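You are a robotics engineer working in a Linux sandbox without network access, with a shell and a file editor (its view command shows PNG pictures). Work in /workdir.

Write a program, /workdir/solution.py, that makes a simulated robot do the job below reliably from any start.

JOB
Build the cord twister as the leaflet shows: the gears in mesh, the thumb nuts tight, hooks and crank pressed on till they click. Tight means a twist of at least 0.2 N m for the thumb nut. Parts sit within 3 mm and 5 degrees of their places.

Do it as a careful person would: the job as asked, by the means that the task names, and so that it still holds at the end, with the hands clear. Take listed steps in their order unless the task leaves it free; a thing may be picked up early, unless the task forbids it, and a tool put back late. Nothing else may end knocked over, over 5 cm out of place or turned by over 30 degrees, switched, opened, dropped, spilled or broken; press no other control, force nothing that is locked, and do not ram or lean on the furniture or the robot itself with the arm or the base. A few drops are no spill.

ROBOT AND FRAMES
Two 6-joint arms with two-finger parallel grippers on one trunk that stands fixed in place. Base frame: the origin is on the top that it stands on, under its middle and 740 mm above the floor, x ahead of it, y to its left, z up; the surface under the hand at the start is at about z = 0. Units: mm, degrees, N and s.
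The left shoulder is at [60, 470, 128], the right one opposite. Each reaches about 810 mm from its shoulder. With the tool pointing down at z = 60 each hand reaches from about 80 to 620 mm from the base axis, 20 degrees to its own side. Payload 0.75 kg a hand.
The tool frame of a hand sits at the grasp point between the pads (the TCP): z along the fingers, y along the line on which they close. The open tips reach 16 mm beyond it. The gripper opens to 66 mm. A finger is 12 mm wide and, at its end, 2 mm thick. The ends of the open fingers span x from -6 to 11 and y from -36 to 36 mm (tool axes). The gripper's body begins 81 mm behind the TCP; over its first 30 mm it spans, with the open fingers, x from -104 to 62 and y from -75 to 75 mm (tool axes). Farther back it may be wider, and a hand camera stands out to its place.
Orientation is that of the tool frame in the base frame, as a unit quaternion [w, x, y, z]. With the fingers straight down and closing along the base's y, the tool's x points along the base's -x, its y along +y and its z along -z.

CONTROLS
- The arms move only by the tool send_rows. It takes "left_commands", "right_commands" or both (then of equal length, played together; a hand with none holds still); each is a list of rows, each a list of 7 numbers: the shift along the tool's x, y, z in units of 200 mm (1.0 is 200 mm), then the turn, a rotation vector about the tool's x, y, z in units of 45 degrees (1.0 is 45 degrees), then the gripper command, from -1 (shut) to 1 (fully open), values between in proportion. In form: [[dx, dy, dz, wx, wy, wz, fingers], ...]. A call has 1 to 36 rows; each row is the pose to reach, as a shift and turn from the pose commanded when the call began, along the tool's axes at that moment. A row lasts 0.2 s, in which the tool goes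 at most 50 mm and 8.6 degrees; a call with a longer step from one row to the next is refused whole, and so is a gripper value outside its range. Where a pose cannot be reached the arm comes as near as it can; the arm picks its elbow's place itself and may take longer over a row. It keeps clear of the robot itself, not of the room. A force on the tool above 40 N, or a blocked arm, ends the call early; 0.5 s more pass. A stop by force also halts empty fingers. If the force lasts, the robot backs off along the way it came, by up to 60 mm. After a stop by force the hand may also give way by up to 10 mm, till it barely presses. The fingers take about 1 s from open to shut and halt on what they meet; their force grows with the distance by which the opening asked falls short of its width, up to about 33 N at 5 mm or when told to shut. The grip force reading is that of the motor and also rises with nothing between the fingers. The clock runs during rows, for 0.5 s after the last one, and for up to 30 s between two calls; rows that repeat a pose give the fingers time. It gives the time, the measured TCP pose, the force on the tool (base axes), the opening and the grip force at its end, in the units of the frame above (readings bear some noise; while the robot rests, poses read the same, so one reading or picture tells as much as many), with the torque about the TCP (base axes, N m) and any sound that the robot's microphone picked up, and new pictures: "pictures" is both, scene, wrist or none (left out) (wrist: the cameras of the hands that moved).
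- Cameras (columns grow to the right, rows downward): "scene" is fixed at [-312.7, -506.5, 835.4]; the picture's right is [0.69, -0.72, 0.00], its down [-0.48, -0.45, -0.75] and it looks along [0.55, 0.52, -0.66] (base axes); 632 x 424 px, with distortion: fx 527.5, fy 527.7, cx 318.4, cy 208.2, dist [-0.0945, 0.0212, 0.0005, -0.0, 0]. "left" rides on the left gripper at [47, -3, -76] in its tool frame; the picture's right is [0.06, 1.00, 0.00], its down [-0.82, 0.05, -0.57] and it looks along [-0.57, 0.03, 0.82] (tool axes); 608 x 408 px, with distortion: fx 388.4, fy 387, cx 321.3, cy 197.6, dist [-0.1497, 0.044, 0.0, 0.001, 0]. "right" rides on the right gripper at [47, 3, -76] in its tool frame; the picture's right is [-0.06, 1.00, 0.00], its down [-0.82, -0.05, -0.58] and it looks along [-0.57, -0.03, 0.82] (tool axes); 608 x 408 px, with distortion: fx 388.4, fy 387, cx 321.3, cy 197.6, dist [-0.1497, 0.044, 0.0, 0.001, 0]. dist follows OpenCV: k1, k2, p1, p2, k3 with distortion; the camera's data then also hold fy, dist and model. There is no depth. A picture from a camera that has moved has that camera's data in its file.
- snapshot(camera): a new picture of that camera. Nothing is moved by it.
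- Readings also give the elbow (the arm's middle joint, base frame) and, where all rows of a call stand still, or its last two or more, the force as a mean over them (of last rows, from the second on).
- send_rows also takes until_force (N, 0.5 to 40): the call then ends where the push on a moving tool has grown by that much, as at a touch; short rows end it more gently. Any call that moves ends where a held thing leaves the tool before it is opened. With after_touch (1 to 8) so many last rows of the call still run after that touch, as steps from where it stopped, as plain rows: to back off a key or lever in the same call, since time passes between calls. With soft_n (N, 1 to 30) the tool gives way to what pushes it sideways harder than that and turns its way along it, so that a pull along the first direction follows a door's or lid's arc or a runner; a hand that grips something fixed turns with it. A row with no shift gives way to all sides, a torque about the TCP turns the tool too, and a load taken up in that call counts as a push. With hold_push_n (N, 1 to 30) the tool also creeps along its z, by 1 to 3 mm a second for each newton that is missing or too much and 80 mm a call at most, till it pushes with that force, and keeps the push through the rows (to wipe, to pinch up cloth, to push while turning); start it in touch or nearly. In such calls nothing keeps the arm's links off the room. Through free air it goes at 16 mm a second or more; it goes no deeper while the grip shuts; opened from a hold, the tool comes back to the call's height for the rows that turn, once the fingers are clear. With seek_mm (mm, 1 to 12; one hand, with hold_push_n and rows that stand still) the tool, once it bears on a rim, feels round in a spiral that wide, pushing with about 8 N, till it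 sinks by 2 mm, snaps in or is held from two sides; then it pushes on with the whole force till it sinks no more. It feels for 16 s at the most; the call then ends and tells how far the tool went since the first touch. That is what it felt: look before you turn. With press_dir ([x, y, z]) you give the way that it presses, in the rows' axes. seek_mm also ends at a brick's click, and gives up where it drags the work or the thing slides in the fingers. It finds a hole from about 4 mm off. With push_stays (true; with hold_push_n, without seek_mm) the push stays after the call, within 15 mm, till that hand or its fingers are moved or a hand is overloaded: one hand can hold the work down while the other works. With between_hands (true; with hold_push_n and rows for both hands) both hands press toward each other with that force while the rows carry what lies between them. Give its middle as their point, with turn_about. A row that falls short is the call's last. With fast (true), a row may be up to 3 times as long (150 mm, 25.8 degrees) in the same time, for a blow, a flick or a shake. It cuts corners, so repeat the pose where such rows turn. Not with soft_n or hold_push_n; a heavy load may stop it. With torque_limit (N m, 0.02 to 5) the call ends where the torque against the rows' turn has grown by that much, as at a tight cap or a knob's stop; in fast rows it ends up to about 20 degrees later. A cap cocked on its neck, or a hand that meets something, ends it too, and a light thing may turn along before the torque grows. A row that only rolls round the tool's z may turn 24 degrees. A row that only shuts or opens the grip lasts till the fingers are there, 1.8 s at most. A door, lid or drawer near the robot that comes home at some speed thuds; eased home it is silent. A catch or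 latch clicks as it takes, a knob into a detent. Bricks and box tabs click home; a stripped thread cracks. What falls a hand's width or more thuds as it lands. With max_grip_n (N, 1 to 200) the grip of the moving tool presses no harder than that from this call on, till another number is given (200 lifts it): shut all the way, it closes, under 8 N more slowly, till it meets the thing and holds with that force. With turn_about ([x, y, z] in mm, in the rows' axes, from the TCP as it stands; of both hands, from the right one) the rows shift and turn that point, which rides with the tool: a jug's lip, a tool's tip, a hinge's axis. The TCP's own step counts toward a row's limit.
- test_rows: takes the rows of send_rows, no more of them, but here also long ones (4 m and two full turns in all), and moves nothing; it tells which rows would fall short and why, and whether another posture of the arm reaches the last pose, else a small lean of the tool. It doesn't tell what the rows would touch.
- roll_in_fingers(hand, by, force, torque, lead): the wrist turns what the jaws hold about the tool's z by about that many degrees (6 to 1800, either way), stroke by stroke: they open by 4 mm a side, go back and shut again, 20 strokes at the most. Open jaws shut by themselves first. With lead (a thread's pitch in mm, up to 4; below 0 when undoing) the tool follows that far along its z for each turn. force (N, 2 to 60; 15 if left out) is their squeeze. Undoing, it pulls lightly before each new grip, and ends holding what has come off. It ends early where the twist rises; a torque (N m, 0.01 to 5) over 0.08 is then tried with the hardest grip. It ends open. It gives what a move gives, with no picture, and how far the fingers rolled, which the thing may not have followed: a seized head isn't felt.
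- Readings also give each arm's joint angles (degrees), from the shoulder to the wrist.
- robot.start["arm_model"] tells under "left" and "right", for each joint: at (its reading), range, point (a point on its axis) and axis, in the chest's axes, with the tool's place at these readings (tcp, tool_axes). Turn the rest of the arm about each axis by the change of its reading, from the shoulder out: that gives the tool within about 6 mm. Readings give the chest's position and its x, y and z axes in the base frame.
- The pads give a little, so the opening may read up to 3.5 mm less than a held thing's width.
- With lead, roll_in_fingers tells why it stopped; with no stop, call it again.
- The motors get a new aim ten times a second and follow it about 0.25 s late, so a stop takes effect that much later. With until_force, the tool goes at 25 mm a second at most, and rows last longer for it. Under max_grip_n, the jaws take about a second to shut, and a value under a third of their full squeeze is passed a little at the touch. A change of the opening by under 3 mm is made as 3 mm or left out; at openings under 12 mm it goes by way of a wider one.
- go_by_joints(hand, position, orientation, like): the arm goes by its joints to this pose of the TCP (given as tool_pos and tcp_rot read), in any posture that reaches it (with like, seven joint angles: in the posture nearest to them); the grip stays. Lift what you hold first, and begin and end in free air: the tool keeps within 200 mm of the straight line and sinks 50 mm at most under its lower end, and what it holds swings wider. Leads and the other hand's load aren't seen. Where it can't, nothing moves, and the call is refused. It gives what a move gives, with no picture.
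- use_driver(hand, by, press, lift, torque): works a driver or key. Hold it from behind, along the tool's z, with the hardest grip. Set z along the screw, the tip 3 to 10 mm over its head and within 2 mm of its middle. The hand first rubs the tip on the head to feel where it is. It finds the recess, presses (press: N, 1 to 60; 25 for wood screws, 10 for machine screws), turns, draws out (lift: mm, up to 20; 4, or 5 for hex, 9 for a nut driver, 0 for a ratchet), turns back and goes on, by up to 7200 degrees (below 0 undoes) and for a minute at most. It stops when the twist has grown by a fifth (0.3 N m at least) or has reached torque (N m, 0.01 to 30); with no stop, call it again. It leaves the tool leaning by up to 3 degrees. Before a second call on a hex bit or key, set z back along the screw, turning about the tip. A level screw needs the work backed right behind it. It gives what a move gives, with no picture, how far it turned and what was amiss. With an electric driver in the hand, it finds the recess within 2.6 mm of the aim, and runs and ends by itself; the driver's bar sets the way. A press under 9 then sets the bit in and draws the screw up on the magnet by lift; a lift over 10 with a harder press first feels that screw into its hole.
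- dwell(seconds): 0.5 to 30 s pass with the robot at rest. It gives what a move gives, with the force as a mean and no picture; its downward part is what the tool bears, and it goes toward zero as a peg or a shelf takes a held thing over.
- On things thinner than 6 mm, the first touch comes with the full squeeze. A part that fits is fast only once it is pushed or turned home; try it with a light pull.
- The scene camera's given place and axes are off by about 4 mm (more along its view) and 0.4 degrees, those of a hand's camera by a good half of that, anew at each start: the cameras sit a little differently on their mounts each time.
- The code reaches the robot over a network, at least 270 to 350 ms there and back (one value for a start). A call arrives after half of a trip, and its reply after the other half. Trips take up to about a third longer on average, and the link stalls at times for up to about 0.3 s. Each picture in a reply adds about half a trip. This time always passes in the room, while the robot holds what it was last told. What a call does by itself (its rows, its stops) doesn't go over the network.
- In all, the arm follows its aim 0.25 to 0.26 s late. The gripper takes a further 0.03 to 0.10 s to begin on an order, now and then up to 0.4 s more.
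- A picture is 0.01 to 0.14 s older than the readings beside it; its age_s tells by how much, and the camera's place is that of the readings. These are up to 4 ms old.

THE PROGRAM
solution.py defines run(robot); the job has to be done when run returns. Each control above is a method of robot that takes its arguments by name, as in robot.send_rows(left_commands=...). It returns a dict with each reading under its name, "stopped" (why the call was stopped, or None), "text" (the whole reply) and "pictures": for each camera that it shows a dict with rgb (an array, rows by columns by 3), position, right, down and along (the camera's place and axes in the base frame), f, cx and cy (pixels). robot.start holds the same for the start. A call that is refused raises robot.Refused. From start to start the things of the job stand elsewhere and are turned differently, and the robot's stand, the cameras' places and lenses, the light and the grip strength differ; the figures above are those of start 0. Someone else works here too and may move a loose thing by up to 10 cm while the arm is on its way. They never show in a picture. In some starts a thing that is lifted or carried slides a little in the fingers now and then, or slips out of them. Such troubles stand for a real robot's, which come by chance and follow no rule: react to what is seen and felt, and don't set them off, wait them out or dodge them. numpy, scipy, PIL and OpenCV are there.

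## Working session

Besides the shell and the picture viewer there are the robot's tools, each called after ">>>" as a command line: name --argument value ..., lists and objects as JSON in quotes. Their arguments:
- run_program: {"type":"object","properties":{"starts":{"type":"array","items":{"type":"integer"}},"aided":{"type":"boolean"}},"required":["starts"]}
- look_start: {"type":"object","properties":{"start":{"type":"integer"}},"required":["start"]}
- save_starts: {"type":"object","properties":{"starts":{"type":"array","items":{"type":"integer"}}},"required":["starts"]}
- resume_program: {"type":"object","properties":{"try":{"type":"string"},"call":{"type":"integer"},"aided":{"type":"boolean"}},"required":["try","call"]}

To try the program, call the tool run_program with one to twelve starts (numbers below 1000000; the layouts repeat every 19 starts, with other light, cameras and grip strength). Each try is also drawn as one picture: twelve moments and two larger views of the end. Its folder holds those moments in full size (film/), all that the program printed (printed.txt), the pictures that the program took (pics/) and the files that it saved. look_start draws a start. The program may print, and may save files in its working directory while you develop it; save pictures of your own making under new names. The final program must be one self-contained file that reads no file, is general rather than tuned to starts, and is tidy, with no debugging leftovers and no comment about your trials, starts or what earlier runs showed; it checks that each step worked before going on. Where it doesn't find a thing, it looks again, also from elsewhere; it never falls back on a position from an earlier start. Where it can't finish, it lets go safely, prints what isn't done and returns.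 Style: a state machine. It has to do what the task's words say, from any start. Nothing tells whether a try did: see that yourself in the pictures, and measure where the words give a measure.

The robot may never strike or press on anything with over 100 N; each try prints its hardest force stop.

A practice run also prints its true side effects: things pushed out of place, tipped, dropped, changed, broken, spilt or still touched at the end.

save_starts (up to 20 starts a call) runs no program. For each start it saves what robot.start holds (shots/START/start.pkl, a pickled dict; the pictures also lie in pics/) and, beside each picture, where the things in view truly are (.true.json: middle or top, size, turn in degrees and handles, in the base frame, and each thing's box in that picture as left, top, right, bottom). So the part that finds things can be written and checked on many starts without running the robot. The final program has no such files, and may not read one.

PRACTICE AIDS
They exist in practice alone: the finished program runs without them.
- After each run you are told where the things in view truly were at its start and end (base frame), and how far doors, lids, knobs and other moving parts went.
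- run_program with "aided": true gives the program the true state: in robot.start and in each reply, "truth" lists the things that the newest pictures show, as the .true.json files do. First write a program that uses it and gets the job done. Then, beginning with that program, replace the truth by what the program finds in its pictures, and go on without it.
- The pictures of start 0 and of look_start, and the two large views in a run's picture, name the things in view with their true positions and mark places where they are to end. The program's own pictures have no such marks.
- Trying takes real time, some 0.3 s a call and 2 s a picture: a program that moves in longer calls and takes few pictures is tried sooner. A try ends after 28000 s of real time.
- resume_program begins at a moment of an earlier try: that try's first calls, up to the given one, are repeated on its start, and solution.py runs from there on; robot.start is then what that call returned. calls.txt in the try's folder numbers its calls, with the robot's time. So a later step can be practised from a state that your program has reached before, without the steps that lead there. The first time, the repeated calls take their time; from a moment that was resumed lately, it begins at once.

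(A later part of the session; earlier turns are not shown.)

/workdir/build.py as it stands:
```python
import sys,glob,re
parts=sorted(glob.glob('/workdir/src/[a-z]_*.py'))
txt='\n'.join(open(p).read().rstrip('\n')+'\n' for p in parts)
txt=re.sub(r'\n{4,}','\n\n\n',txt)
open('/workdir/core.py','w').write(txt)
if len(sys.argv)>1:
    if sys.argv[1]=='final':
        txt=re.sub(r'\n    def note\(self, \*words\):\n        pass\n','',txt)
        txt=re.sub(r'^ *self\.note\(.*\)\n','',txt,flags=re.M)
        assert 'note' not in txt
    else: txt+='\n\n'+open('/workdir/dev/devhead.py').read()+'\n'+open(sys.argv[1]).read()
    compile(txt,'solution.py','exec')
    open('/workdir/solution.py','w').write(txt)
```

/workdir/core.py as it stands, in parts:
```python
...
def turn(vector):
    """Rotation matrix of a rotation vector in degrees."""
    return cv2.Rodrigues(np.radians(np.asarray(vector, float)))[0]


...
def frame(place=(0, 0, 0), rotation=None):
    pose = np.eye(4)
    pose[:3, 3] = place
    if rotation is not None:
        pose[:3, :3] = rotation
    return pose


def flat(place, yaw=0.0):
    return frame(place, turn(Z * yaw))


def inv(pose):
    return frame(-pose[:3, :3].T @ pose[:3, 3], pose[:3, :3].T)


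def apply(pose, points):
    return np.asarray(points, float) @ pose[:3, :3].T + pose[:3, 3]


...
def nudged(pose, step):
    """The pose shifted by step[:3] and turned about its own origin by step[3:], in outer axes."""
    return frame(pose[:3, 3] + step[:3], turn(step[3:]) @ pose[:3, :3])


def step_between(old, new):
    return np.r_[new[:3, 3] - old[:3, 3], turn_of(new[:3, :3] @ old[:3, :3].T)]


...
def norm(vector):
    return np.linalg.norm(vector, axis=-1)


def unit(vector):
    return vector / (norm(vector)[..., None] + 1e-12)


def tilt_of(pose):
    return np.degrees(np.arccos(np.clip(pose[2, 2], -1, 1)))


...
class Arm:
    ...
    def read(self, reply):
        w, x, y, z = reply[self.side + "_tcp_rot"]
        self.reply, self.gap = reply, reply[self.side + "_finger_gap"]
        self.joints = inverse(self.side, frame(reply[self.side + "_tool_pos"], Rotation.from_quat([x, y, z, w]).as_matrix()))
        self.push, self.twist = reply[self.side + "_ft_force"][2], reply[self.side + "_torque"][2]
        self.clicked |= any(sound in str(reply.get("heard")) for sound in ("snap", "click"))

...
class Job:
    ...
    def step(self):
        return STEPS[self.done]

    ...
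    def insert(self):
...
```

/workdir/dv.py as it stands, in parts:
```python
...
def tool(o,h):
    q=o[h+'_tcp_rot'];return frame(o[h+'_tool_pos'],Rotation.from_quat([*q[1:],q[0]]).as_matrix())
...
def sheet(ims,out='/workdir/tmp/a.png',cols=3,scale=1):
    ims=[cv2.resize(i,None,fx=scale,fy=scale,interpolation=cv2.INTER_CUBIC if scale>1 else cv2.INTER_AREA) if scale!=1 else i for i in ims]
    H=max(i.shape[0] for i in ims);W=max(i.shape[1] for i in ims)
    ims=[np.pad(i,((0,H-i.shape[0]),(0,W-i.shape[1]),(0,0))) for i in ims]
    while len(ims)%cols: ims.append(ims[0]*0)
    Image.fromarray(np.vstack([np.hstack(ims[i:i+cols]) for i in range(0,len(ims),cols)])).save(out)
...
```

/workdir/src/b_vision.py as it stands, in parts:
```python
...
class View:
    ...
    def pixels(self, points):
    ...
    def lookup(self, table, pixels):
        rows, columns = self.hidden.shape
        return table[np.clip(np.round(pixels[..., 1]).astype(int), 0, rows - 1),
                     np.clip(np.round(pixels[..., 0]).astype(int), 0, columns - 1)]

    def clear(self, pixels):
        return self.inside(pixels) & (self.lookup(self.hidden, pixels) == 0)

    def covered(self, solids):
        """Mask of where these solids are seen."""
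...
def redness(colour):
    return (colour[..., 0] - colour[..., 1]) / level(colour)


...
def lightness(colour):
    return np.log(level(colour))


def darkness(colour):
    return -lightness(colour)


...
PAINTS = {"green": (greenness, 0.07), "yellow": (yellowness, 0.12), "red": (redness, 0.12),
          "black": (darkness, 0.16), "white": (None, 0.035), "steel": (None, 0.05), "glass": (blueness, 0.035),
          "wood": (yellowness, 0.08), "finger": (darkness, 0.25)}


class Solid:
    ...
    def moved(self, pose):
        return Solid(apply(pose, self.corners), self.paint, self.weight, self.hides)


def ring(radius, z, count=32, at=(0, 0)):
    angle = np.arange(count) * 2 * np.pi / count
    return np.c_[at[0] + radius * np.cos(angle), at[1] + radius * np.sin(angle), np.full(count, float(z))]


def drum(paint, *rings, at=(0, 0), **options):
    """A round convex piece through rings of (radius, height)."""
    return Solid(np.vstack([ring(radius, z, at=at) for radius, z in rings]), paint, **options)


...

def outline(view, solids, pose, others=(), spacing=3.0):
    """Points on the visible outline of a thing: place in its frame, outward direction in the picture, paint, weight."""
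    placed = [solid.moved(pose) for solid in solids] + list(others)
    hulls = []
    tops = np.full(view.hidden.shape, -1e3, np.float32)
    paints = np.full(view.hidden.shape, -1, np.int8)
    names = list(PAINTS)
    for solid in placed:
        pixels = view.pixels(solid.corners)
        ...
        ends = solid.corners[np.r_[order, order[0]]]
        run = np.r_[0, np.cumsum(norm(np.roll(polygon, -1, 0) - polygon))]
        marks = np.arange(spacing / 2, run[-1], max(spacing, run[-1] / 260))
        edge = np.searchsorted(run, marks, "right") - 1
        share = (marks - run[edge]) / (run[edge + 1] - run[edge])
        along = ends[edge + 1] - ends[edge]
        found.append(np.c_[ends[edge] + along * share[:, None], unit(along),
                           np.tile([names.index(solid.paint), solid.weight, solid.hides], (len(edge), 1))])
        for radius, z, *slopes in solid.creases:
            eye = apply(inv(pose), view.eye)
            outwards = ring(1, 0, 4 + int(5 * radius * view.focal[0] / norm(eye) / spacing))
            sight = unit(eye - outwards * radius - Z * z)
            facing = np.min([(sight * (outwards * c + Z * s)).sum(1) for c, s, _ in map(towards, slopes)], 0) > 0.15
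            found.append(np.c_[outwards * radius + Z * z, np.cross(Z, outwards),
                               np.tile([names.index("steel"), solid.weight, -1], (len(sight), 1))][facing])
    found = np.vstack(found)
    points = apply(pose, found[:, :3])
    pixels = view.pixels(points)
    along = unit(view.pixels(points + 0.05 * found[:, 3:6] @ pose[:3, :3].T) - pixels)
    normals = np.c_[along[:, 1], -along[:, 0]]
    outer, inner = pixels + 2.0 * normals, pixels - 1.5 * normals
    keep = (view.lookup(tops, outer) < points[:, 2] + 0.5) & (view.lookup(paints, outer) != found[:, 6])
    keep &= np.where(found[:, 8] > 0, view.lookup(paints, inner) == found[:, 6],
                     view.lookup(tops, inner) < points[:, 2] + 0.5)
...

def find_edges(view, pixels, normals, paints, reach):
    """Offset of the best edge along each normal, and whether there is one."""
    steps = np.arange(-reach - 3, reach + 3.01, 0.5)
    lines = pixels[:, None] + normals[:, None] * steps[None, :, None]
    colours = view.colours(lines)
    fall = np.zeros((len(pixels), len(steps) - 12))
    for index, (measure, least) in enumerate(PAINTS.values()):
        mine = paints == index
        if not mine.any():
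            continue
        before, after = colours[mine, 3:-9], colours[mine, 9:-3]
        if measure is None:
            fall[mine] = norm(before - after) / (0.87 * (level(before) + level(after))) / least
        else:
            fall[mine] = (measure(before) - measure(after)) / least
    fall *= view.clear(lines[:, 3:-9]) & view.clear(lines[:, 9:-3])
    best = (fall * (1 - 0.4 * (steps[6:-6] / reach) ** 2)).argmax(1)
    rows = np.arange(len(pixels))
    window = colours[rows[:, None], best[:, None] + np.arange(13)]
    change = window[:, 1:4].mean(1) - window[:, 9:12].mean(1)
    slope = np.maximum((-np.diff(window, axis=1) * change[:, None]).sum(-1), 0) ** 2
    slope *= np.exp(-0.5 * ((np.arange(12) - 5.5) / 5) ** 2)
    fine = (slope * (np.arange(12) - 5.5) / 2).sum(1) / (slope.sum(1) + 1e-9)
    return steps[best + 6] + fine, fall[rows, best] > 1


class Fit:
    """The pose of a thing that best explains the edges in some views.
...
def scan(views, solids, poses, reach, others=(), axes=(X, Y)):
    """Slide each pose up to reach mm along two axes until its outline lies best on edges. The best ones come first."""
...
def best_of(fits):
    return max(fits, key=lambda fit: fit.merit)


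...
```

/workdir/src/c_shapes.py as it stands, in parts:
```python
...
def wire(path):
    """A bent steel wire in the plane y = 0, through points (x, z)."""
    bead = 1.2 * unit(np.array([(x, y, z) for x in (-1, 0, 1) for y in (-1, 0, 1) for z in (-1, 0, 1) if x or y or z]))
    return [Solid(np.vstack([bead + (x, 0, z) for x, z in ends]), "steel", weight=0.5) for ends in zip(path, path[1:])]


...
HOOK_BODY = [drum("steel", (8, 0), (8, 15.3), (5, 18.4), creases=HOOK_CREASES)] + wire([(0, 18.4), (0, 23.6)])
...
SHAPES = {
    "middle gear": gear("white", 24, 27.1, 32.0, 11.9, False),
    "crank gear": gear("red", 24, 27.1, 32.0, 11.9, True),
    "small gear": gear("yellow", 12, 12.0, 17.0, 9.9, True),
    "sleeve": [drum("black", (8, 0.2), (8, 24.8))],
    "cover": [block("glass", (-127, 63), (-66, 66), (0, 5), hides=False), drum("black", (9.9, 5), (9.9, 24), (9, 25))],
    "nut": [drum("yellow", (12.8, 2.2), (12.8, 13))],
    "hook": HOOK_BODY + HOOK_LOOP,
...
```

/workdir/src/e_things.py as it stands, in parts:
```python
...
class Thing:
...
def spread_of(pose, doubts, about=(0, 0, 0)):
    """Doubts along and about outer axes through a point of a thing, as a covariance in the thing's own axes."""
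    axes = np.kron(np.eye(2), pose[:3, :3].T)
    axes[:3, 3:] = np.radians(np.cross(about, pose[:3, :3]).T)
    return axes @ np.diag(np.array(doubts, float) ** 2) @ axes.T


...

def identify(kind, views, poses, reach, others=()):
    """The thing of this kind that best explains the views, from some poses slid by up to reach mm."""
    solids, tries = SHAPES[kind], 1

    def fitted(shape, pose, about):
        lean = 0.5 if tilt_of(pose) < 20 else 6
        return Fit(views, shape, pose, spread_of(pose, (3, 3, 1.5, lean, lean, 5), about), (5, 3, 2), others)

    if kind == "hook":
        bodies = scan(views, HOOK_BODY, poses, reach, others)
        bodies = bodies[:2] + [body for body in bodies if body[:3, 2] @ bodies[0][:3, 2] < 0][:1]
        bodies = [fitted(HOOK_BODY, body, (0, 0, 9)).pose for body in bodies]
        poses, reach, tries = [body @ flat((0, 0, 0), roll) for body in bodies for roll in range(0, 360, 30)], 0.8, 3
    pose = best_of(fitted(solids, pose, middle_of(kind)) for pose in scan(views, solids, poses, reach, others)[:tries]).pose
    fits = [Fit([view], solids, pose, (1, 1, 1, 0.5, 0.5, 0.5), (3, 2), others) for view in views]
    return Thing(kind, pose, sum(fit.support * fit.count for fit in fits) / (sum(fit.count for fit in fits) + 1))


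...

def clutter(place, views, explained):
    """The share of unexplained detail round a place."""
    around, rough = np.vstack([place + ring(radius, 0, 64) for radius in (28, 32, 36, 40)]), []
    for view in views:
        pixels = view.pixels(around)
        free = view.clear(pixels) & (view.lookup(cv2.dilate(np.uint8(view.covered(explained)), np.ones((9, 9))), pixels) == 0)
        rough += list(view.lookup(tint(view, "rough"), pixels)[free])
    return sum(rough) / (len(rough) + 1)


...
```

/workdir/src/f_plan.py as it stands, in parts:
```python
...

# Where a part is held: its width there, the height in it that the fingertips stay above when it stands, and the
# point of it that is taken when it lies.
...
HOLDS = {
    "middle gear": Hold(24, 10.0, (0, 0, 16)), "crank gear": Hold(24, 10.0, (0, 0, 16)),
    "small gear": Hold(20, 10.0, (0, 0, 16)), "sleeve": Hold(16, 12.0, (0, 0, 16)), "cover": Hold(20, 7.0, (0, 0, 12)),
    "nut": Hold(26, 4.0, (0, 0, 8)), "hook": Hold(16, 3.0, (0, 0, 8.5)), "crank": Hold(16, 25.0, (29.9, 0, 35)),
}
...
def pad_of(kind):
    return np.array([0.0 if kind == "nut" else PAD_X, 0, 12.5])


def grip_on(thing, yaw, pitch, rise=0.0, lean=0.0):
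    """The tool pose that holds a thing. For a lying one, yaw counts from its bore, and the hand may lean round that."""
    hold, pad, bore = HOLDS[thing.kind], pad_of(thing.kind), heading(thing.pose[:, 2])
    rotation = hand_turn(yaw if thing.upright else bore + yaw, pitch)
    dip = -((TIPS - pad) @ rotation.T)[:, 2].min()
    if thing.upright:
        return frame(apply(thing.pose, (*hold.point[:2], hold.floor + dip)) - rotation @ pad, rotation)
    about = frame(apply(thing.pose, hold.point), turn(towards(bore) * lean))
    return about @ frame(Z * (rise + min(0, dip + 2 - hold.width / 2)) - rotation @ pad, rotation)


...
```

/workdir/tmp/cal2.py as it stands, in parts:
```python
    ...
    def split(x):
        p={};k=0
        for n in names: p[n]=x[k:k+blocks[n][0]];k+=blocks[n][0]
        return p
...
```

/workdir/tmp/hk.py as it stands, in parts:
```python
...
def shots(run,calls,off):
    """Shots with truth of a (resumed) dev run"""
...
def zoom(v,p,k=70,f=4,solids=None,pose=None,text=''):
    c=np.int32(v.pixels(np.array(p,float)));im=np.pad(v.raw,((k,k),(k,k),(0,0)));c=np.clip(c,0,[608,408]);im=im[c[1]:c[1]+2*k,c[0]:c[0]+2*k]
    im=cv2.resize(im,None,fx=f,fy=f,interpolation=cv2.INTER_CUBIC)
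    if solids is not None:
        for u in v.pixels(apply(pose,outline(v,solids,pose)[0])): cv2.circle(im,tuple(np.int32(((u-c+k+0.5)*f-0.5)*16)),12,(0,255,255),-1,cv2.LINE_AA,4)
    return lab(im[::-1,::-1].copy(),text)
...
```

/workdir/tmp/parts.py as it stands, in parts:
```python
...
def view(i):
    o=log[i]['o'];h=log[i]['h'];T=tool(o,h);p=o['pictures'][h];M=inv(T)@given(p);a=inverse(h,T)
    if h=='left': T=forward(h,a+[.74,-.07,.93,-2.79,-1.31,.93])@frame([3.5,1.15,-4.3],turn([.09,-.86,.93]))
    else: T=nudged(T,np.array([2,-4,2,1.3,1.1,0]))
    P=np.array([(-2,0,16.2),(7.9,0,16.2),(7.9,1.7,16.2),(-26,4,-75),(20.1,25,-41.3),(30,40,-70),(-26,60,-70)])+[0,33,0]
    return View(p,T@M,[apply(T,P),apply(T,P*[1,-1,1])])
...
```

View /workdir/tmp/a.png

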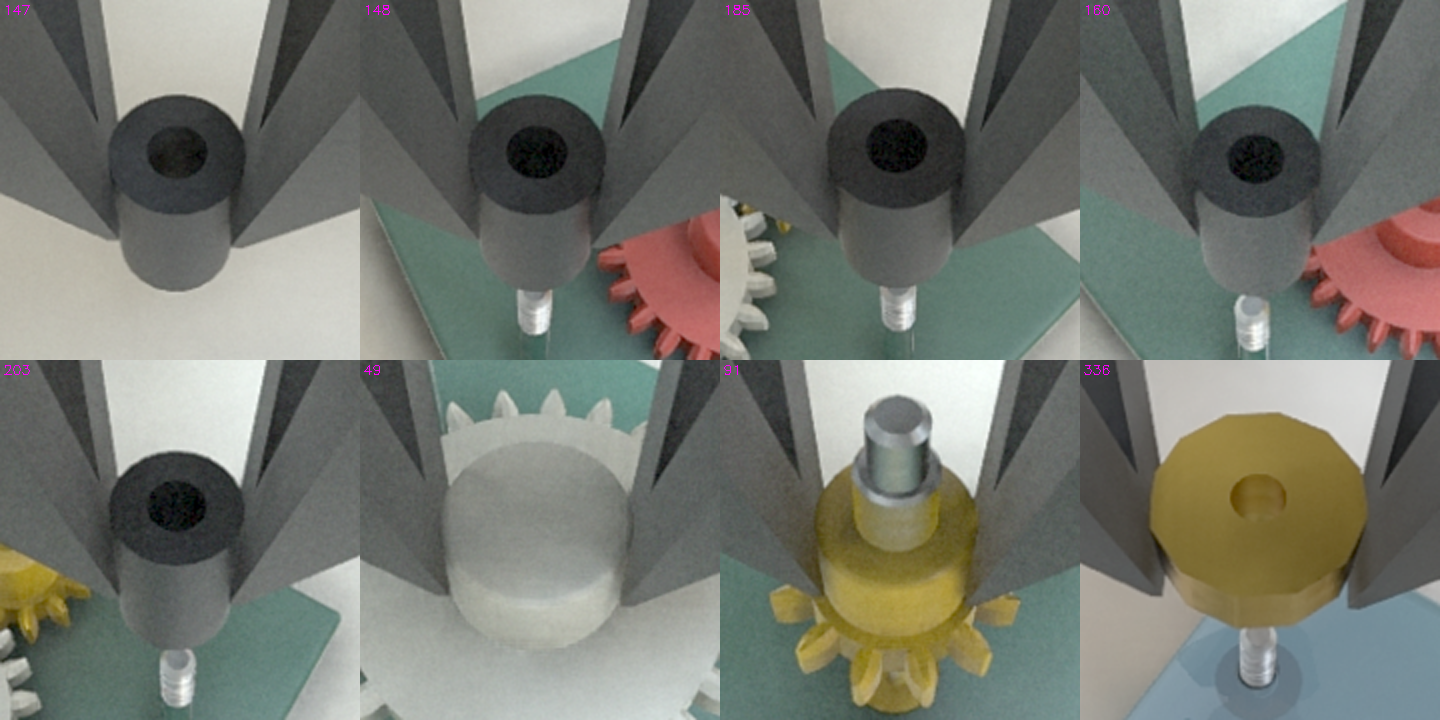

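```bash
cd /workdir && python3 - <<'E'
def sub(path, old, new, count=1):
    s=open(path).read()
    assert s.count(old)==count,(path,old,s.count(old))
    open(path,'w').write(s.replace(old,new))
c='src/c_shapes.py'
sub(c,'''    "sleeve": [drum("black", (8, 0.2), (8, 24.8))],''','''    "sleeve": [drum("black", (8, 0.2), (8, 24.8), creases=[(3.5, 24.8, 90, 90), (8, 24.8, 0, 90)])],''')
sub(c,'''    "nut": [drum("yellow", (12.8, 2.2), (12.8, 13))],''','''    "nut": [drum("yellow", (12.8, 2.2), (12.8, 13), creases=[(3.3, 13, 90, 90), (12.8, 13, 0, 90)])],''')
b='src/b_vision.py'
sub(b,'''def darkness(colour):
    return -lightness(colour)
''','''def darkness(colour):
    return -lightness(colour) - 1.2 * abs(redness(colour))
''')
e='src/e_things.py'
s=open(e).read()
i=s.index("def identify(");j=s.index("def clutter")
s=s[:i]+'''def search(kind, views, poses, reach, spread, tries, others=(), axes=(X, Y)):
    """The best fit of a thing from some poses, each slid by up to reach mm. A hook's body is found before its loop."""
    if kind == "hook":
        bodies = scan(views, HOOK_BODY, poses, reach, others, axes)
        bodies = bodies[:tries] + [body for body in bodies if body[:3, 2] @ bodies[0][:3, 2] < 0][:1]
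        fits = [Fit(views, HOOK_BODY, body, spread(body), (5, 3, 2), others) for body in bodies]
        fits = sorted(fits, key=lambda fit: -fit.merit)[:2]
        poses, reach = [fit.pose @ flat((0, 0, 0), roll) for fit in fits for roll in range(0, 360, 20)], 0.1
    return best_of(Fit(views, SHAPES[kind], pose, spread(pose), (5, 3, 2), others)
                   for pose in scan(views, SHAPES[kind], poses, reach, others, axes)[:tries])


def identify(kind, views, poses, reach, others=()):
    """The thing of this kind that best explains the views, from some poses slid by up to reach mm."""

    def spread(pose):
        lean = 0.5 if tilt_of(pose) < 20 else 6
        return spread_of(pose, (3, 3, 1.5, lean, lean, 5), HOLDS[kind].point if kind in HOLDS else (0, 0, 0))

    pose = search(kind, views, poses, reach, spread, 3 if kind == "hook" else 1, others).pose
    fits = [Fit([view], SHAPES[kind], pose, (1, 1, 1, 0.5, 0.5, 0.5), (3, 2), others) for view in views]
    return Thing(kind, pose, sum(fit.support * fit.count for fit in fits) / (sum(fit.count for fit in fits) + 1))


def fit_held(shot, kind, in_hand):
    """The fit of a part between the fingers, which may have slid or turned there."""
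    pad, expected = pad_of(kind), shot.tool @ in_hand

    def spread(pose, slide=2.0):
        doubts = spread_of(inv(shot.tool) @ pose, (slide, 0.4, slide, 1, 2 + slide, 1), apply(inv(pose) @ shot.tool, pad))
        return doubts + np.diag([0, 0, 0, 0, 0, 6 if kind == "hook" else 2]) ** 2

    fit = Fit([shot], SHAPES[kind], expected, spread(expected, 1.0), (8, 5, 3, 2))
    if fit.support > 0.72 and norm(fit.step[:3]) < 1.5 and norm(fit.step[3:5]) < 3:
        return fit
    slides = [shot.tool @ frame(pad + Z * out, turn(Y * angle)) @ frame(-pad) @ in_hand
              for out in (-3, 0, 3, 6) for angle in range(-24, 25, 6)]
    other = search(kind, [shot], slides, 5, spread, 6, axes=(shot.tool[:3, 0], 0.1 * shot.tool[:3, 1]))
    return other if other.merit > 1.1 * fit.merit + 2 else fit


'''+s[j:]
open(e,'w').write(s)
# move HOLDS to the shapes
f='src/f_plan.py';s=open(f).read()
i=s.index("# Where a part is held");j=s.index("def grip_on")
blk=s[i:j];open(f,'w').write(s[:i]+s[j:])
open(c,'a').write('\n\n'+blk.rstrip('\n')+'\n')
E
python3 build.py
cat > tmp/holdtest.py <<'E'
import sys;sys.path.insert(0,'/workdir/tmp')
from hk import *
rng=np.random.default_rng(0)
for run,off in [(a.split(':')[0],int(a.split(':')[1])) for a in sys.argv[2:]]:
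  calls=[int(l.split()[0]) for l in open(f'runs/{run}/notes.txt') if ' hold ' in l]
  S=shots(run,calls,off)
  for c,s in S.items():
    d=s.state
    if d.get('in_hand') is None: continue
    kind=(d['things'][d['part']] if isinstance(d['part'],int) else d['part'])['kind']
    if kind not in sys.argv[1]: continue
    t0=time.time();f=fit_held(s,kind,d['in_hand']);H=inv(s.tool)@f.pose;out=[]
    pad=pad_of(kind)
    for k in range(4):
        P=frame(pad+[rng.uniform(-3,3),0,rng.uniform(-5,2)],turn(Y*rng.uniform(-15,15)))@frame(-pad)@H
        g=fit_held(s,kind,P);e=step_between(f.pose,g.pose);out.append('%.1f/%.0f'%(norm(np.cross(e[:3],f.pose[:3,2])),np.degrees(np.arccos(min(1,f.pose[:3,2]@g.pose[:3,2])))))
    t=min(s.truth,key=lambda t:norm(t['centre']-s.tool[:3,3])) if s.truth else {'tilt':-1}
    print(run,c,kind,'%.2f n%d'%(f.support,f.count),'tilt %.1f true %d'%(tilt_of(f.pose),t['tilt']),out,'%.1fs'%((time.time()-t0)/5))
E
PYTHONPATH=$PYTHONPATH:. python3 tmp/holdtest.py hook,nut,sleeve 032_start3:298 014_start2:0 014_start5:0
```

```text
032_start3 335 nut 0.92 n101 tilt 1.7 true 0 ['0.1/0', '0.1/0', '0.0/0', '0.1/0'] 0.1s
032_start3 336 nut 0.91 n100 tilt 3.6 true 2 ['0.0/0', '0.4/1', '0.3/1', '0.1/0'] 0.1s
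032_start3 460 nut 0.89 n107 tilt 1.4 true 1 ['0.2/0', '0.2/0', '0.0/1', '0.1/0'] 0.1s
032_start3 461 nut 0.85 n102 tilt 2.6 true 1 ['0.2/0', '0.1/1', '0.2/0', '0.5/1'] 0.1s
032_start3 587 hook 0.81 n99 tilt 90.1 true 90 ['0.0/0', '0.0/0', '0.0/0', '0.0/0'] 0.2s
032_start3 589 hook 0.79 n92 tilt 90.8 true 90 ['0.0/0', '0.0/0', '0.2/0', '0.0/0'] 0.2s
032_start3 602 hook 0.73 n77 tilt 89.7 true 90 ['0.2/0', '0.1/0', '0.0/0', '0.0/0'] 0.2s
032_start3 604 hook 0.68 n71 tilt 1.1 true 1 ['0.1/0', '0.1/0', '0.1/0', '0.1/0'] 0.3s
032_start3 625 hook 0.67 n108 tilt 88.5 true 88 ['0.0/0', '0.0/0', '0.0/0', '0.0/0'] 0.3s
032_start3 626 hook 0.72 n114 tilt 91.7 true 92 ['0.1/0', '0.1/0', '0.1/0', '0.1/0'] 0.3s
032_start3 640 hook 0.79 n157 tilt 101.2 true 102 ['0.0/0', '0.0/0', '0.0/0', '0.0/0'] 0.3s
032_start3 641 hook 0.75 n143 tilt 28.6 true 29 ['0.0/0', '0.0/0', '0.0/0', '0.0/0'] 0.3s
032_start3 712 hook 0.75 n151 tilt 102.1 true 102 ['0.4/2', '0.5/2', '0.5/2', '0.5/2'] 0.3s
032_start3 713 hook 0.74 n150 tilt 87.5 true 87 ['0.5/0', '0.5/0', '0.6/1', '0.5/0'] 0.3s
032_start3 739 hook 0.75 n59 tilt 84.6 true 90 ['0.2/1', '0.1/0', '0.1/0', '0.1/0'] 0.3s
032_start3 741 hook 0.69 n61 tilt 10.7 true 17 ['0.1/0', '0.1/0', '1.7/6', '1.6/4'] 0.3s
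032_start3 742 hook 0.74 n64 tilt 16.0 true 22 ['0.1/0', '0.0/0', '0.1/0', '1.8/6'] 0.3s
032_start3 756 hook 0.58 n48 tilt 0.2 true 5 ['0.4/1', '0.2/1', '0.1/1', '0.4/1'] 0.3s
032_start3 757 hook 0.79 n55 tilt 3.4 true 3 ['0.1/0', '0.1/1', '0.0/0', '0.1/0'] 0.2s
014_start2 147 sleeve 1.00 n78 tilt 0.8 true 0 ['0.1/0', '0.0/0', '0.1/0', '0.1/0'] 0.1s
014_start2 148 sleeve 0.90 n71 tilt 0.2 true 1 ['0.1/0', '0.0/0', '0.1/0', '0.3/0'] 0.1s
014_start2 166 sleeve 0.99 n77 tilt 0.7 true 0 ['0.1/0', '0.1/0', '0.0/0', '0.1/0'] 0.1s
014_start2 167 sleeve 0.97 n77 tilt 0.3 true 1 ['0.1/0', '0.1/0', '0.1/0', '0.0/0'] 0.1s
014_start2 184 sleeve 0.99 n77 tilt 0.8 true 0 ['0.1/0', '0.1/0', '0.1/0', '0.2/0'] 0.1s
014_start2 185 sleeve 0.95 n74 tilt 0.2 true 1 ['0.3/0', '0.0/0', '0.0/0', '0.1/0'] 0.1s
014_start5 159 sleeve 0.99 n79 tilt 0.6 true 1 ['0.0/0', '0.0/0', '0.1/0', '0.0/0'] 0.1s
014_start5 160 sleeve 0.74 n59 tilt 0.9 true 0 ['1.4/2', '1.7/2', '0.3/0', '1.9/2'] 0.1s
014_start5 180 sleeve 0.97 n75 tilt 0.9 true 0 ['0.2/0', '0.2/0', '0.4/1', '0.0/0'] 0.1s
014_start5 181 sleeve 0.96 n74 tilt 0.8 true 0 ['0.1/0', '0.1/0', '0.0/0', '0.2/0'] 0.1s
014_start5 202 sleeve 0.94 n73 tilt 1.1 true 0 ['0.1/0', '0.0/0', '0.0/0', '0.1/0'] 0.1s
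014_start5 203 sleeve 0.81 n63 tilt 0.3 true 1 ['0.2/0', '0.1/1', '0.1/0', '0.1/0'] 0.1s
```

```bash
cd /workdir && python3 - <<'E'
def sub(path, old, new, count=1):
    s=open(path).read()
    assert s.count(old)==count,(path,old,s.count(old))
    open(path,'w').write(s.replace(old,new))
b='src/b_vision.py'
sub(b,'''        for radius, z, *slopes in solid.creases:
            eye = apply(inv(pose), view.eye)
            outwards = ring(1, 0, 4 + int(5 * radius * view.focal[0] / norm(eye) / spacing))
            sight = unit(eye - outwards * radius - Z * z)
            facing = np.min([(sight * (outwards * c + Z * s)).sum(1) for c, s, _ in map(towards, slopes)], 0) > 0.15
            found.append(np.c_[outwards * radius + Z * z, np.cross(Z, outwards),
                               np.tile([names.index("steel"), solid.weight, -1], (len(sight), 1))][facing])
''','''        if solid.creases:
            eye = apply(inv(pose), view.eye)
            nearer = view.covered([other.moved(pose) for other in solids
                                   if norm(other.corners.mean(0) - eye) < norm(solid.corners.mean(0) - eye)])
        for radius, z, *slopes in solid.creases:
            outwards = ring(1, 0, 4 + int(5 * radius * view.focal[0] / norm(eye) / spacing))
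            rim = outwards * radius + Z * z
            facing = np.min([(unit(eye - rim) * (outwards * c + Z * s)).sum(1) for c, s, _ in map(towards, slopes)], 0)
            shown = (facing > 0.15) & ~view.lookup(nearer, view.pixels(apply(pose, rim)))
            found.append(np.c_[rim, np.cross(Z, outwards), np.tile([names.index("steel"), solid.weight, -1], (len(rim), 1))][shown])
''')
e='src/e_things.py'
s=open(e).read()
i=s.index("def search(");j=s.index("def identify")
s=s[:i]+'''def search(kind, views, poses, reach, spread, tries, others=(), axes=(X, Y)):
    """The best fit of a thing from some poses, each slid by up to reach mm. A hook's body is found before its loop."""

    def fits(solids, starts):
        return [Fit(views, solids, start, spread(start), (5, 3, 2), others) for start in starts]

    if kind == "hook":
        bodies = scan(views, HOOK_BODY, poses, reach, others, axes)
        bodies = bodies[:tries] + [body for body in bodies if body[:3, 2] @ bodies[0][:3, 2] < 0][:1]
        bodies = sorted(fits(HOOK_BODY, bodies), key=lambda fit: -fit.merit)[:2]
        rolls = [fit.pose @ flat((0, 0, 0), roll) for fit in bodies for roll in range(0, 360, 20)]
        pose = best_of(fits(SHAPES[kind], scan(views, SHAPES[kind], rolls, 0.1, others)[:3])).pose
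        across = unit(np.cross(pose[:3, 2], np.cross(*axes) if axes[1] is Y else views[0].camera[:3, 1]))
        poses, reach = [nudged(pose, np.r_[0, 0, 0, across * angle]) for angle in range(-9, 10, 3)], 2.5
    return best_of(fits(SHAPES[kind], scan(views, SHAPES[kind], poses, reach, others, axes)[:tries]))


'''+s[j:]
s=s.replace('''unit(np.cross(pose[:3, 2], np.cross(*axes) if axes[1] is Y else views[0].camera[:3, 1]))''','''unit(np.cross(pose[:3, 2], views[-1].camera[:3, 1:3].sum(1) if False else Z)) if axes[1] is Y else unit(axes[1])''')
s=s.replace('''unit(np.cross(pose[:3, 2], views[-1].camera[:3, 1:3].sum(1) if False else Z)) if axes[1] is Y else unit(axes[1])''','''unit(np.cross(pose[:3, 2], Z) if axes[1] is Y else axes[1])''')
open(e,'w').write(s)
E
python3 build.py; PYTHONPATH=$PYTHONPATH:. python3 tmp/holdtest.py hook 032_start3:298  031_start3:246
```

```text
032_start3 587 hook 0.81 n99 tilt 90.1 true 90 ['0.0/0', '0.0/0', '0.1/0', '0.0/0'] 0.3s
032_start3 589 hook 0.79 n92 tilt 90.8 true 90 ['0.7/0', '0.0/0', '0.0/0', '0.0/0'] 0.3s
032_start3 602 hook 0.74 n70 tilt 89.7 true 90 ['0.1/0', '0.1/1', '0.0/0', '0.0/0'] 0.4s
032_start3 604 hook 0.76 n67 tilt 1.1 true 1 ['0.1/0', '0.3/2', '0.1/0', '0.1/0'] 0.4s
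032_start3 625 hook 0.66 n106 tilt 88.4 true 88 ['0.0/0', '0.0/0', '0.0/0', '0.1/0'] 0.5s
032_start3 626 hook 0.71 n111 tilt 91.6 true 92 ['0.3/1', '0.3/0', '0.0/0', '0.0/0'] 0.5s
032_start3 640 hook 0.81 n156 tilt 101.2 true 102 ['0.1/1', '0.3/0', '0.3/0', '0.3/0'] 0.5s
032_start3 641 hook 0.76 n143 tilt 28.7 true 29 ['0.0/0', '0.0/0', '0.0/0', '0.0/0'] 0.5s
032_start3 712 hook 0.76 n151 tilt 101.3 true 102 ['0.3/1', '0.5/1', '0.2/1', '0.2/1'] 0.5s
032_start3 713 hook 0.74 n149 tilt 87.5 true 87 ['0.5/1', '0.5/1', '0.4/1', '0.5/1'] 0.5s
032_start3 739 hook 0.80 n50 tilt 84.6 true 90 ['0.1/0', '1.7/6', '1.7/6', '1.7/6'] 0.5s
032_start3 741 hook 0.82 n75 tilt 16.8 true 17 ['0.1/0', '0.1/0', '1.4/6', '0.1/0'] 0.5s
032_start3 742 hook 0.83 n70 tilt 21.8 true 22 ['0.1/0', '0.0/0', '1.6/6', '0.0/0'] 0.5s
032_start3 756 hook 0.51 n29 tilt 2.1 true 5 ['4.8/2', '1.3/4', '0.4/1', '1.6/5'] 0.5s
032_start3 757 hook 0.87 n49 tilt 3.4 true 3 ['0.1/1', '0.1/0', '0.1/0', '0.2/1'] 0.4s
031_start3 601 hook 0.90 n114 tilt 89.7 true 89 ['0.0/0', '0.0/0', '0.1/0', '0.0/0'] 0.3s
031_start3 603 hook 0.91 n110 tilt 89.0 true 88 ['0.0/0', '0.0/0', '0.0/0', '0.1/0'] 0.3s
031_start3 616 hook 0.74 n61 tilt 87.7 true 88 ['0.0/0', '0.0/0', '0.0/0', '0.1/0'] 0.4s
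031_start3 618 hook 0.73 n69 tilt 0.3 true 1 ['0.3/1', '0.2/1', '0.2/1', '0.0/0'] 0.4s
031_start3 638 hook 0.59 n115 tilt 89.3 true 90 ['0.1/0', '0.4/0', '1.3/3', '0.3/1'] 0.5s
031_start3 639 hook 0.66 n133 tilt 92.1 true 93 ['0.0/0', '0.0/0', '0.0/0', '0.0/0'] 0.5s
031_start3 653 hook 0.85 n76 tilt 89.6 true 90 ['0.1/0', '0.1/0', '0.1/0', '0.1/0'] 0.4s
031_start3 655 hook 0.85 n76 tilt 1.6 true 2 ['0.1/0', '0.1/0', '0.1/0', '0.1/0'] 0.4s
```

```bash
cd /workdir && cat > tmp/x.py <<'E'
import sys;sys.path.insert(0,'/workdir/tmp')
from hk import *
S=shots('032_start3',[739,756],298);ims=[];pad=pad_of('hook');rng=np.random.default_rng(1)
for c,s in S.items():
    f=fit_held(s,'hook',s.state['in_hand']);H=inv(s.tool)@f.pose;F=[f]
    for k in range(8):
        P=frame(pad+[rng.uniform(-3,3),0,rng.uniform(-5,2)],turn(Y*rng.uniform(-15,15)))@frame(-pad)@H
        g=fit_held(s,'hook',P)
        if all(abs(tilt_of(g.pose)-tilt_of(h.pose))>1.5 for h in F): F.append(g)
    for g in F[:3]: ims.append(zoom(s,apply(s.tool,pad),70,3.5,SHAPES['hook'],g.pose,'%d tilt %.1f merit %.1f'%(c,tilt_of(g.pose),g.merit)));print(c,apply(inv(g.pose)@s.tool,pad))
    ims+=[ims[-1]*0]*(-len(ims)%3)
sheet(ims,cols=3)
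E
PYTHONPATH=$PYTHONPATH:. python3 tmp/x.py
```

```text
739 [0.1  0.88 6.32]
739 [ 0.21 -0.07  8.89]
756 [0.6  0.98 6.27]
756 [-1.46 -3.71  8.95]
756 [0.21 0.49 7.24]
```

View /workdir/tmp/a.png

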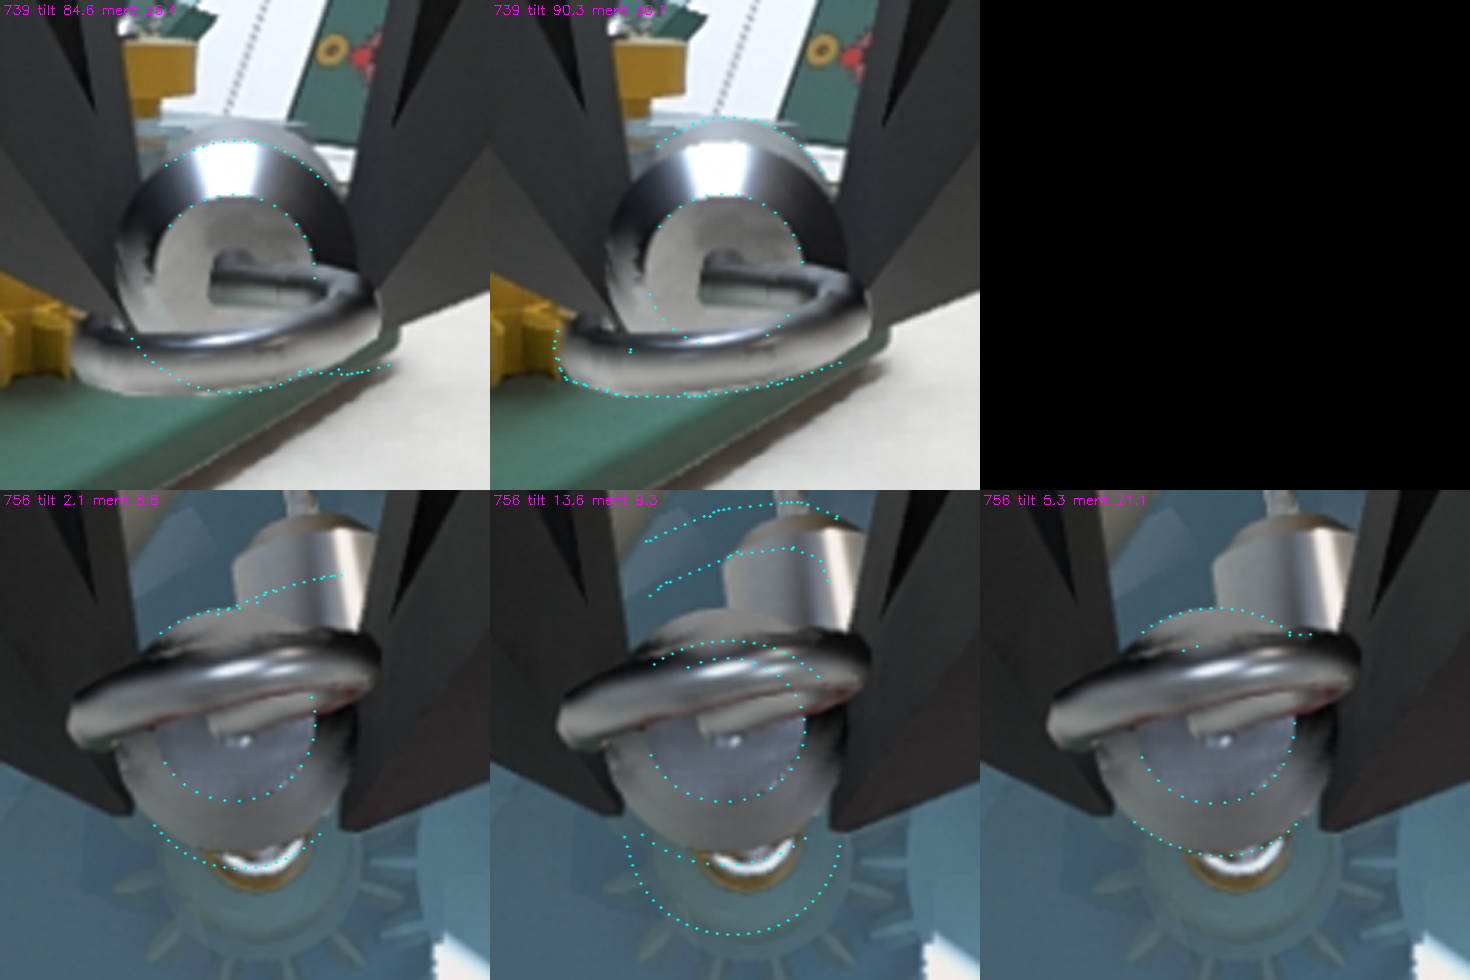

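```bash
cd /workdir && python3 - <<'E'
b='src/b_vision.py'
s=open(b).read()
i=s.index("def outline(");j=s.index("def find_edges")
s=s[:i]+'''def layers(view, solids, up):
    """Draw solids from the lowest to the highest along up: the height and the paint of what is seen at each pixel."""
    tops, paints = np.full(view.hidden.shape, -1e4, np.float32), np.full(view.hidden.shape, -1, np.int8)
    for solid in sorted((solid for solid in solids if solid.hides), key=lambda solid: (solid.corners @ up).max()):
        polygon = cv2.convexHull(np.int32(np.round(np.clip(view.pixels(solid.corners), -3000, 3000) * 16)))
        cv2.fillConvexPoly(tops, polygon, float((solid.corners @ up).max()), shift=4)
        cv2.fillConvexPoly(paints, polygon, PAINT_NAMES.index(solid.paint) if solid.paint else 99, shift=4)
    return tops, paints


def outline(view, solids, pose, others=(), spacing=3.0):
    """Points on the visible edges of a thing: place in its frame, outward direction in the picture, paint, weight."""
    eye, found = apply(inv(pose), view.eye), []
    for solid in (solid for solid in solids if solid.paint and solid.weight):
        paint, pixels = PAINT_NAMES.index(solid.paint), view.pixels(apply(pose, solid.corners))
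        order = cv2.convexHull(np.float32(pixels), returnPoints=False)[:, 0]
        order = np.r_[order, order[0]]
        run = np.r_[0, np.cumsum(norm(np.diff(pixels[order], axis=0)))]
        marks = np.arange(spacing / 2, run[-1], max(spacing, run[-1] / 260))
        edge = np.searchsorted(run, marks, "right") - 1
        share = (marks - run[edge]) / (run[edge + 1] - run[edge])
        along = np.diff(solid.corners[order], axis=0)[edge]
        found.append(np.c_[solid.corners[order[edge]] + along * share[:, None], unit(along),
                           np.tile([paint, solid.weight, solid.hides, False], (len(edge), 1))])
        for radius, z, *slopes in solid.creases:
            outwards = ring(1, 0, 4 + int(5 * radius * view.focal[0] / norm(eye) / spacing))
            rim = outwards * radius + Z * z
            facing = np.min([(unit(eye - rim) * (outwards * c + Z * s)).sum(1) for c, s, _ in map(towards, slopes)], 0)
            found.append(np.c_[rim, np.cross(Z, outwards), np.tile([paint, solid.weight, 1, 1], (len(rim), 1))][facing > 0.05])
    found = np.vstack(found)
    points, (paint, weight, hides, crease) = apply(pose, found[:, :3]), found[:, 6:].T
    pixels = view.pixels(points)
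    along = unit(view.pixels(points + 0.05 * found[:, 3:6] @ pose[:3, :3].T) - pixels)
    normals = np.c_[along[:, 1], -along[:, 0]]
    outer, inner = pixels + 2.0 * normals, pixels - 1.5 * normals
    up = pose[:3, 2] * (1 if eye[2] > 15 else -1)
    tops, paints = layers(view, [solid.moved(pose) for solid in solids], up)
    under = view.lookup(tops, np.array([outer, inner])) < points @ up + 0.5
    own = view.lookup(paints, np.array([outer, inner])) == paint
    keep = np.where(crease, own[0] | own[1], under[0] & ~own[0] & np.where(hides, own[1], under[1]))
    keep &= view.clear(pixels + 3 * normals) & view.clear(pixels - 3 * normals)
    if others:
        keep &= (view.lookup(layers(view, others, Z)[0], np.array([outer, inner])) < points[:, 2] + 0.5).all(0)
    return found[keep, :3], normals[keep], np.where(crease, PAINT_NAMES.index("steel"), paint)[keep].astype(int), weight[keep]


'''+s[j:]
s=s.replace('''          "wood": (yellowness, 0.08), "finger": (darkness, 0.25)}
''','''          "wire": (None, 0.05), "wood": (yellowness, 0.08), "finger": (darkness, 0.25)}
PAINT_NAMES = list(PAINTS)
''')
open(b,'w').write(s)
c='src/c_shapes.py';s=open(c).read()
s=s.replace('''for x, z in ends]), "steel", weight=0.5)''','''for x, z in ends]), "wire", weight=0.5)''');open(c,'w').write(s)
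E
grep -n "finger\"" src/*.py | head; python3 build.py; PYTHONPATH=$PYTHONPATH:. python3 tmp/holdtest.py hook,sleeve,nut,middle\ gear,small\ gear 032_start3:298  031_start3:246 014_start5:0;  PYTHONPATH=$PYTHONPATH:. python3 tmp/x.py
```

```text
src/b_vision.py:105:          "wire": (None, 0.05), "wood": (yellowness, 0.08), "finger": (darkness, 0.25)}
src/d_arm.py:58:        fingers = [Solid(corners, "finger") for corners in pair(FINGER, self.gap)]
032_start3 335 nut 0.92 n101 tilt 1.7 true 0 ['0.1/0', '0.1/0', '0.0/0', '0.1/0'] 0.1s
032_start3 336 nut 0.91 n100 tilt 3.6 true 2 ['0.1/0', '0.4/1', '0.3/1', '0.1/0'] 0.1s
032_start3 460 nut 0.89 n107 tilt 1.4 true 1 ['0.2/0', '0.2/0', '0.0/1', '0.1/0'] 0.1s
032_start3 461 nut 0.85 n102 tilt 2.6 true 1 ['0.2/0', '0.1/1', '0.2/0', '0.5/1'] 0.1s
032_start3 587 hook 0.81 n100 tilt 90.1 true 90 ['0.0/0', '0.0/0', '0.0/0', '0.0/0'] 0.2s
032_start3 589 hook 0.80 n95 tilt 90.8 true 90 ['0.0/0', '0.3/0', '0.0/0', '0.0/0'] 0.2s
032_start3 602 hook 0.73 n110 tilt 89.6 true 90 ['0.1/0', '0.3/1', '0.3/1', '0.3/1'] 0.2s
032_start3 604 hook 0.70 n99 tilt 0.9 true 1 ['0.1/0', '0.1/0', '0.1/0', '0.1/0'] 0.3s
032_start3 625 hook 0.63 n108 tilt 88.6 true 88 ['0.1/0', '0.0/0', '0.0/0', '0.0/0'] 0.3s
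032_start3 626 hook 0.72 n113 tilt 91.6 true 92 ['0.0/0', '0.0/0', '0.0/0', '0.0/0'] 0.3s
032_start3 640 hook 0.47 n49 tilt 73.0 true 102 ['8.1/15', '6.5/28', '6.5/28', '6.5/28'] 0.3s
032_start3 641 hook 0.71 n149 tilt 28.7 true 29 ['0.0/0', '0.0/0', '0.0/0', '0.0/0'] 0.3s
032_start3 712 hook 0.76 n155 tilt 101.6 true 102 ['0.2/0', '0.3/1', '0.4/1', '0.5/1'] 0.3s
032_start3 713 hook 0.74 n154 tilt 87.4 true 87 ['0.5/1', '0.5/1', '0.6/1', '0.5/1'] 0.3s
032_start3 739 hook 0.67 n104 tilt 90.5 true 90 ['0.0/0', '0.1/0', '0.0/0', '0.0/0'] 0.3s
032_start3 741 hook 0.65 n93 tilt 16.4 true 17 ['1.6/6', '0.1/1', '0.1/1', '0.1/0'] 0.3s
032_start3 742 hook 0.72 n109 tilt 22.0 true 22 ['0.2/0', '0.0/0', '0.1/0', '0.0/0'] 0.3s
032_start3 756 hook 0.66 n70 tilt 5.7 true 5 ['0.3/1', '0.4/1', '0.9/3', '0.1/1'] 0.3s
032_start3 757 hook 0.72 n72 tilt 0.3 true 3 ['0.3/1', '0.3/1', '0.3/1', '0.0/0'] 0.3s
031_start3 253 nut 0.88 n104 tilt 2.2 true 1 ['0.4/1', '0.2/0', '0.2/0', '0.1/0'] 0.1s
031_start3 254 nut 0.93 n110 tilt 3.1 true 1 ['0.2/0', '0.1/0', '0.1/0', '0.1/0'] 0.1s
031_start3 350 nut 0.91 n98 tilt 2.4 true 1 ['0.1/0', '0.0/0', '0.2/0', '0.3/1'] 0.1s
031_start3 351 nut 0.89 n97 tilt 3.0 true 1 ['0.1/0', '0.0/0', '0.0/0', '0.0/0'] 0.1s
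031_start3 435 nut 0.84 n101 tilt 1.7 true 0 ['0.3/1', '0.3/1', '0.2/1', '0.2/1'] 0.1s
031_start3 436 nut 0.83 n100 tilt 4.3 true 3 ['0.3/0', '0.1/0', '0.3/1', '0.1/0'] 0.1s
031_start3 601 hook 0.90 n116 tilt 89.7 true 89 ['0.0/0', '0.2/0', '0.0/0', '0.0/0'] 0.2s
031_start3 603 hook 0.88 n109 tilt 88.9 true 88 ['0.0/0', '0.1/0', '0.1/0', '0.0/0'] 0.2s
031_start3 616 hook 0.77 n113 tilt 87.6 true 88 ['0.0/0', '0.0/0', '0.0/0', '0.0/0'] 0.3s
031_start3 618 hook 0.70 n106 tilt 0.4 true 1 ['0.0/0', '0.0/0', '0.0/0', '1.5/4'] 0.3s
031_start3 638 hook 0.58 n121 tilt 90.1 true 90 ['0.1/0', '0.1/0', '0.1/0', '0.1/0'] 0.3s
031_start3 639 hook 0.65 n139 tilt 92.2 true 93 ['0.3/0', '0.0/0', '0.0/0', '0.0/0'] 0.3s
031_start3 653 hook 0.72 n94 tilt 89.8 true 90 ['0.3/1', '0.1/0', '0.2/1', '0.2/1'] 0.3s
031_start3 655 hook 0.75 n108 tilt 2.2 true 2 ['0.0/0', '0.0/0', '0.0/0', '0.0/0'] 0.3s
014_start5 48 middle gear 0.75 n248 tilt 1.0 true 0 ['0.2/0', '0.0/0', '0.0/0', '0.0/0'] 0.2s
014_start5 49 middle gear 0.78 n261 tilt 0.9 true 1 ['0.0/1', '0.0/0', '0.0/1', '0.0/0'] 0.2s
014_start5 90 small gear 0.82 n135 tilt 1.4 true 0 ['0.2/0', '0.3/0', '0.2/1', '0.3/0'] 0.2s
014_start5 91 small gear 0.81 n140 tilt 0.6 true 2 ['0.1/0', '0.2/1', '0.2/1', '0.2/1'] 0.2s
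014_start5 115 small gear 0.88 n136 tilt 1.7 true 0 ['0.0/0', '0.1/0', '0.0/0', '0.1/0'] 0.1s
014_start5 117 small gear 0.82 n130 tilt 1.0 true 1 ['0.2/0', '0.0/0', '0.0/0', '0.1/0'] 0.2s
014_start5 137 small gear 0.83 n126 tilt 1.7 true 0 ['0.0/0', '0.0/0', '0.0/0', '0.0/0'] 0.2s
014_start5 140 small gear 0.85 n131 tilt 0.2 true 2 ['0.0/0', '0.1/0', '0.1/1', '0.0/0'] 0.1s
014_start5 159 sleeve 0.99 n79 tilt 0.6 true 1 ['0.0/0', '0.0/0', '0.2/0', '0.1/0'] 0.1s
014_start5 160 sleeve 0.74 n59 tilt 0.9 true 0 ['0.2/0', '0.2/0', '1.3/2', '0.2/0'] 0.1s
014_start5 180 sleeve 0.97 n75 tilt 0.9 true 0 ['0.1/0', '0.1/0', '0.1/0', '0.1/0'] 0.1s
014_start5 181 sleeve 0.96 n74 tilt 0.8 true 0 ['0.2/0', '0.2/0', '0.0/0', '0.1/0'] 0.1s
014_start5 202 sleeve 0.94 n73 tilt 1.1 true 0 ['0.4/0', '0.0/0', '0.1/0', '0.3/0'] 0.1s
014_start5 203 sleeve 0.81 n63 tilt 0.3 true 1 ['0.1/0', '0.5/1', '0.2/0', '0.1/0'] 0.1s
739 [0.21 0.08 9.9 ]
756 [ 0.21  0.57 13.21]
756 [ 0.17 -0.69 11.88]
756 [ 0.1  -0.45 15.92]
```

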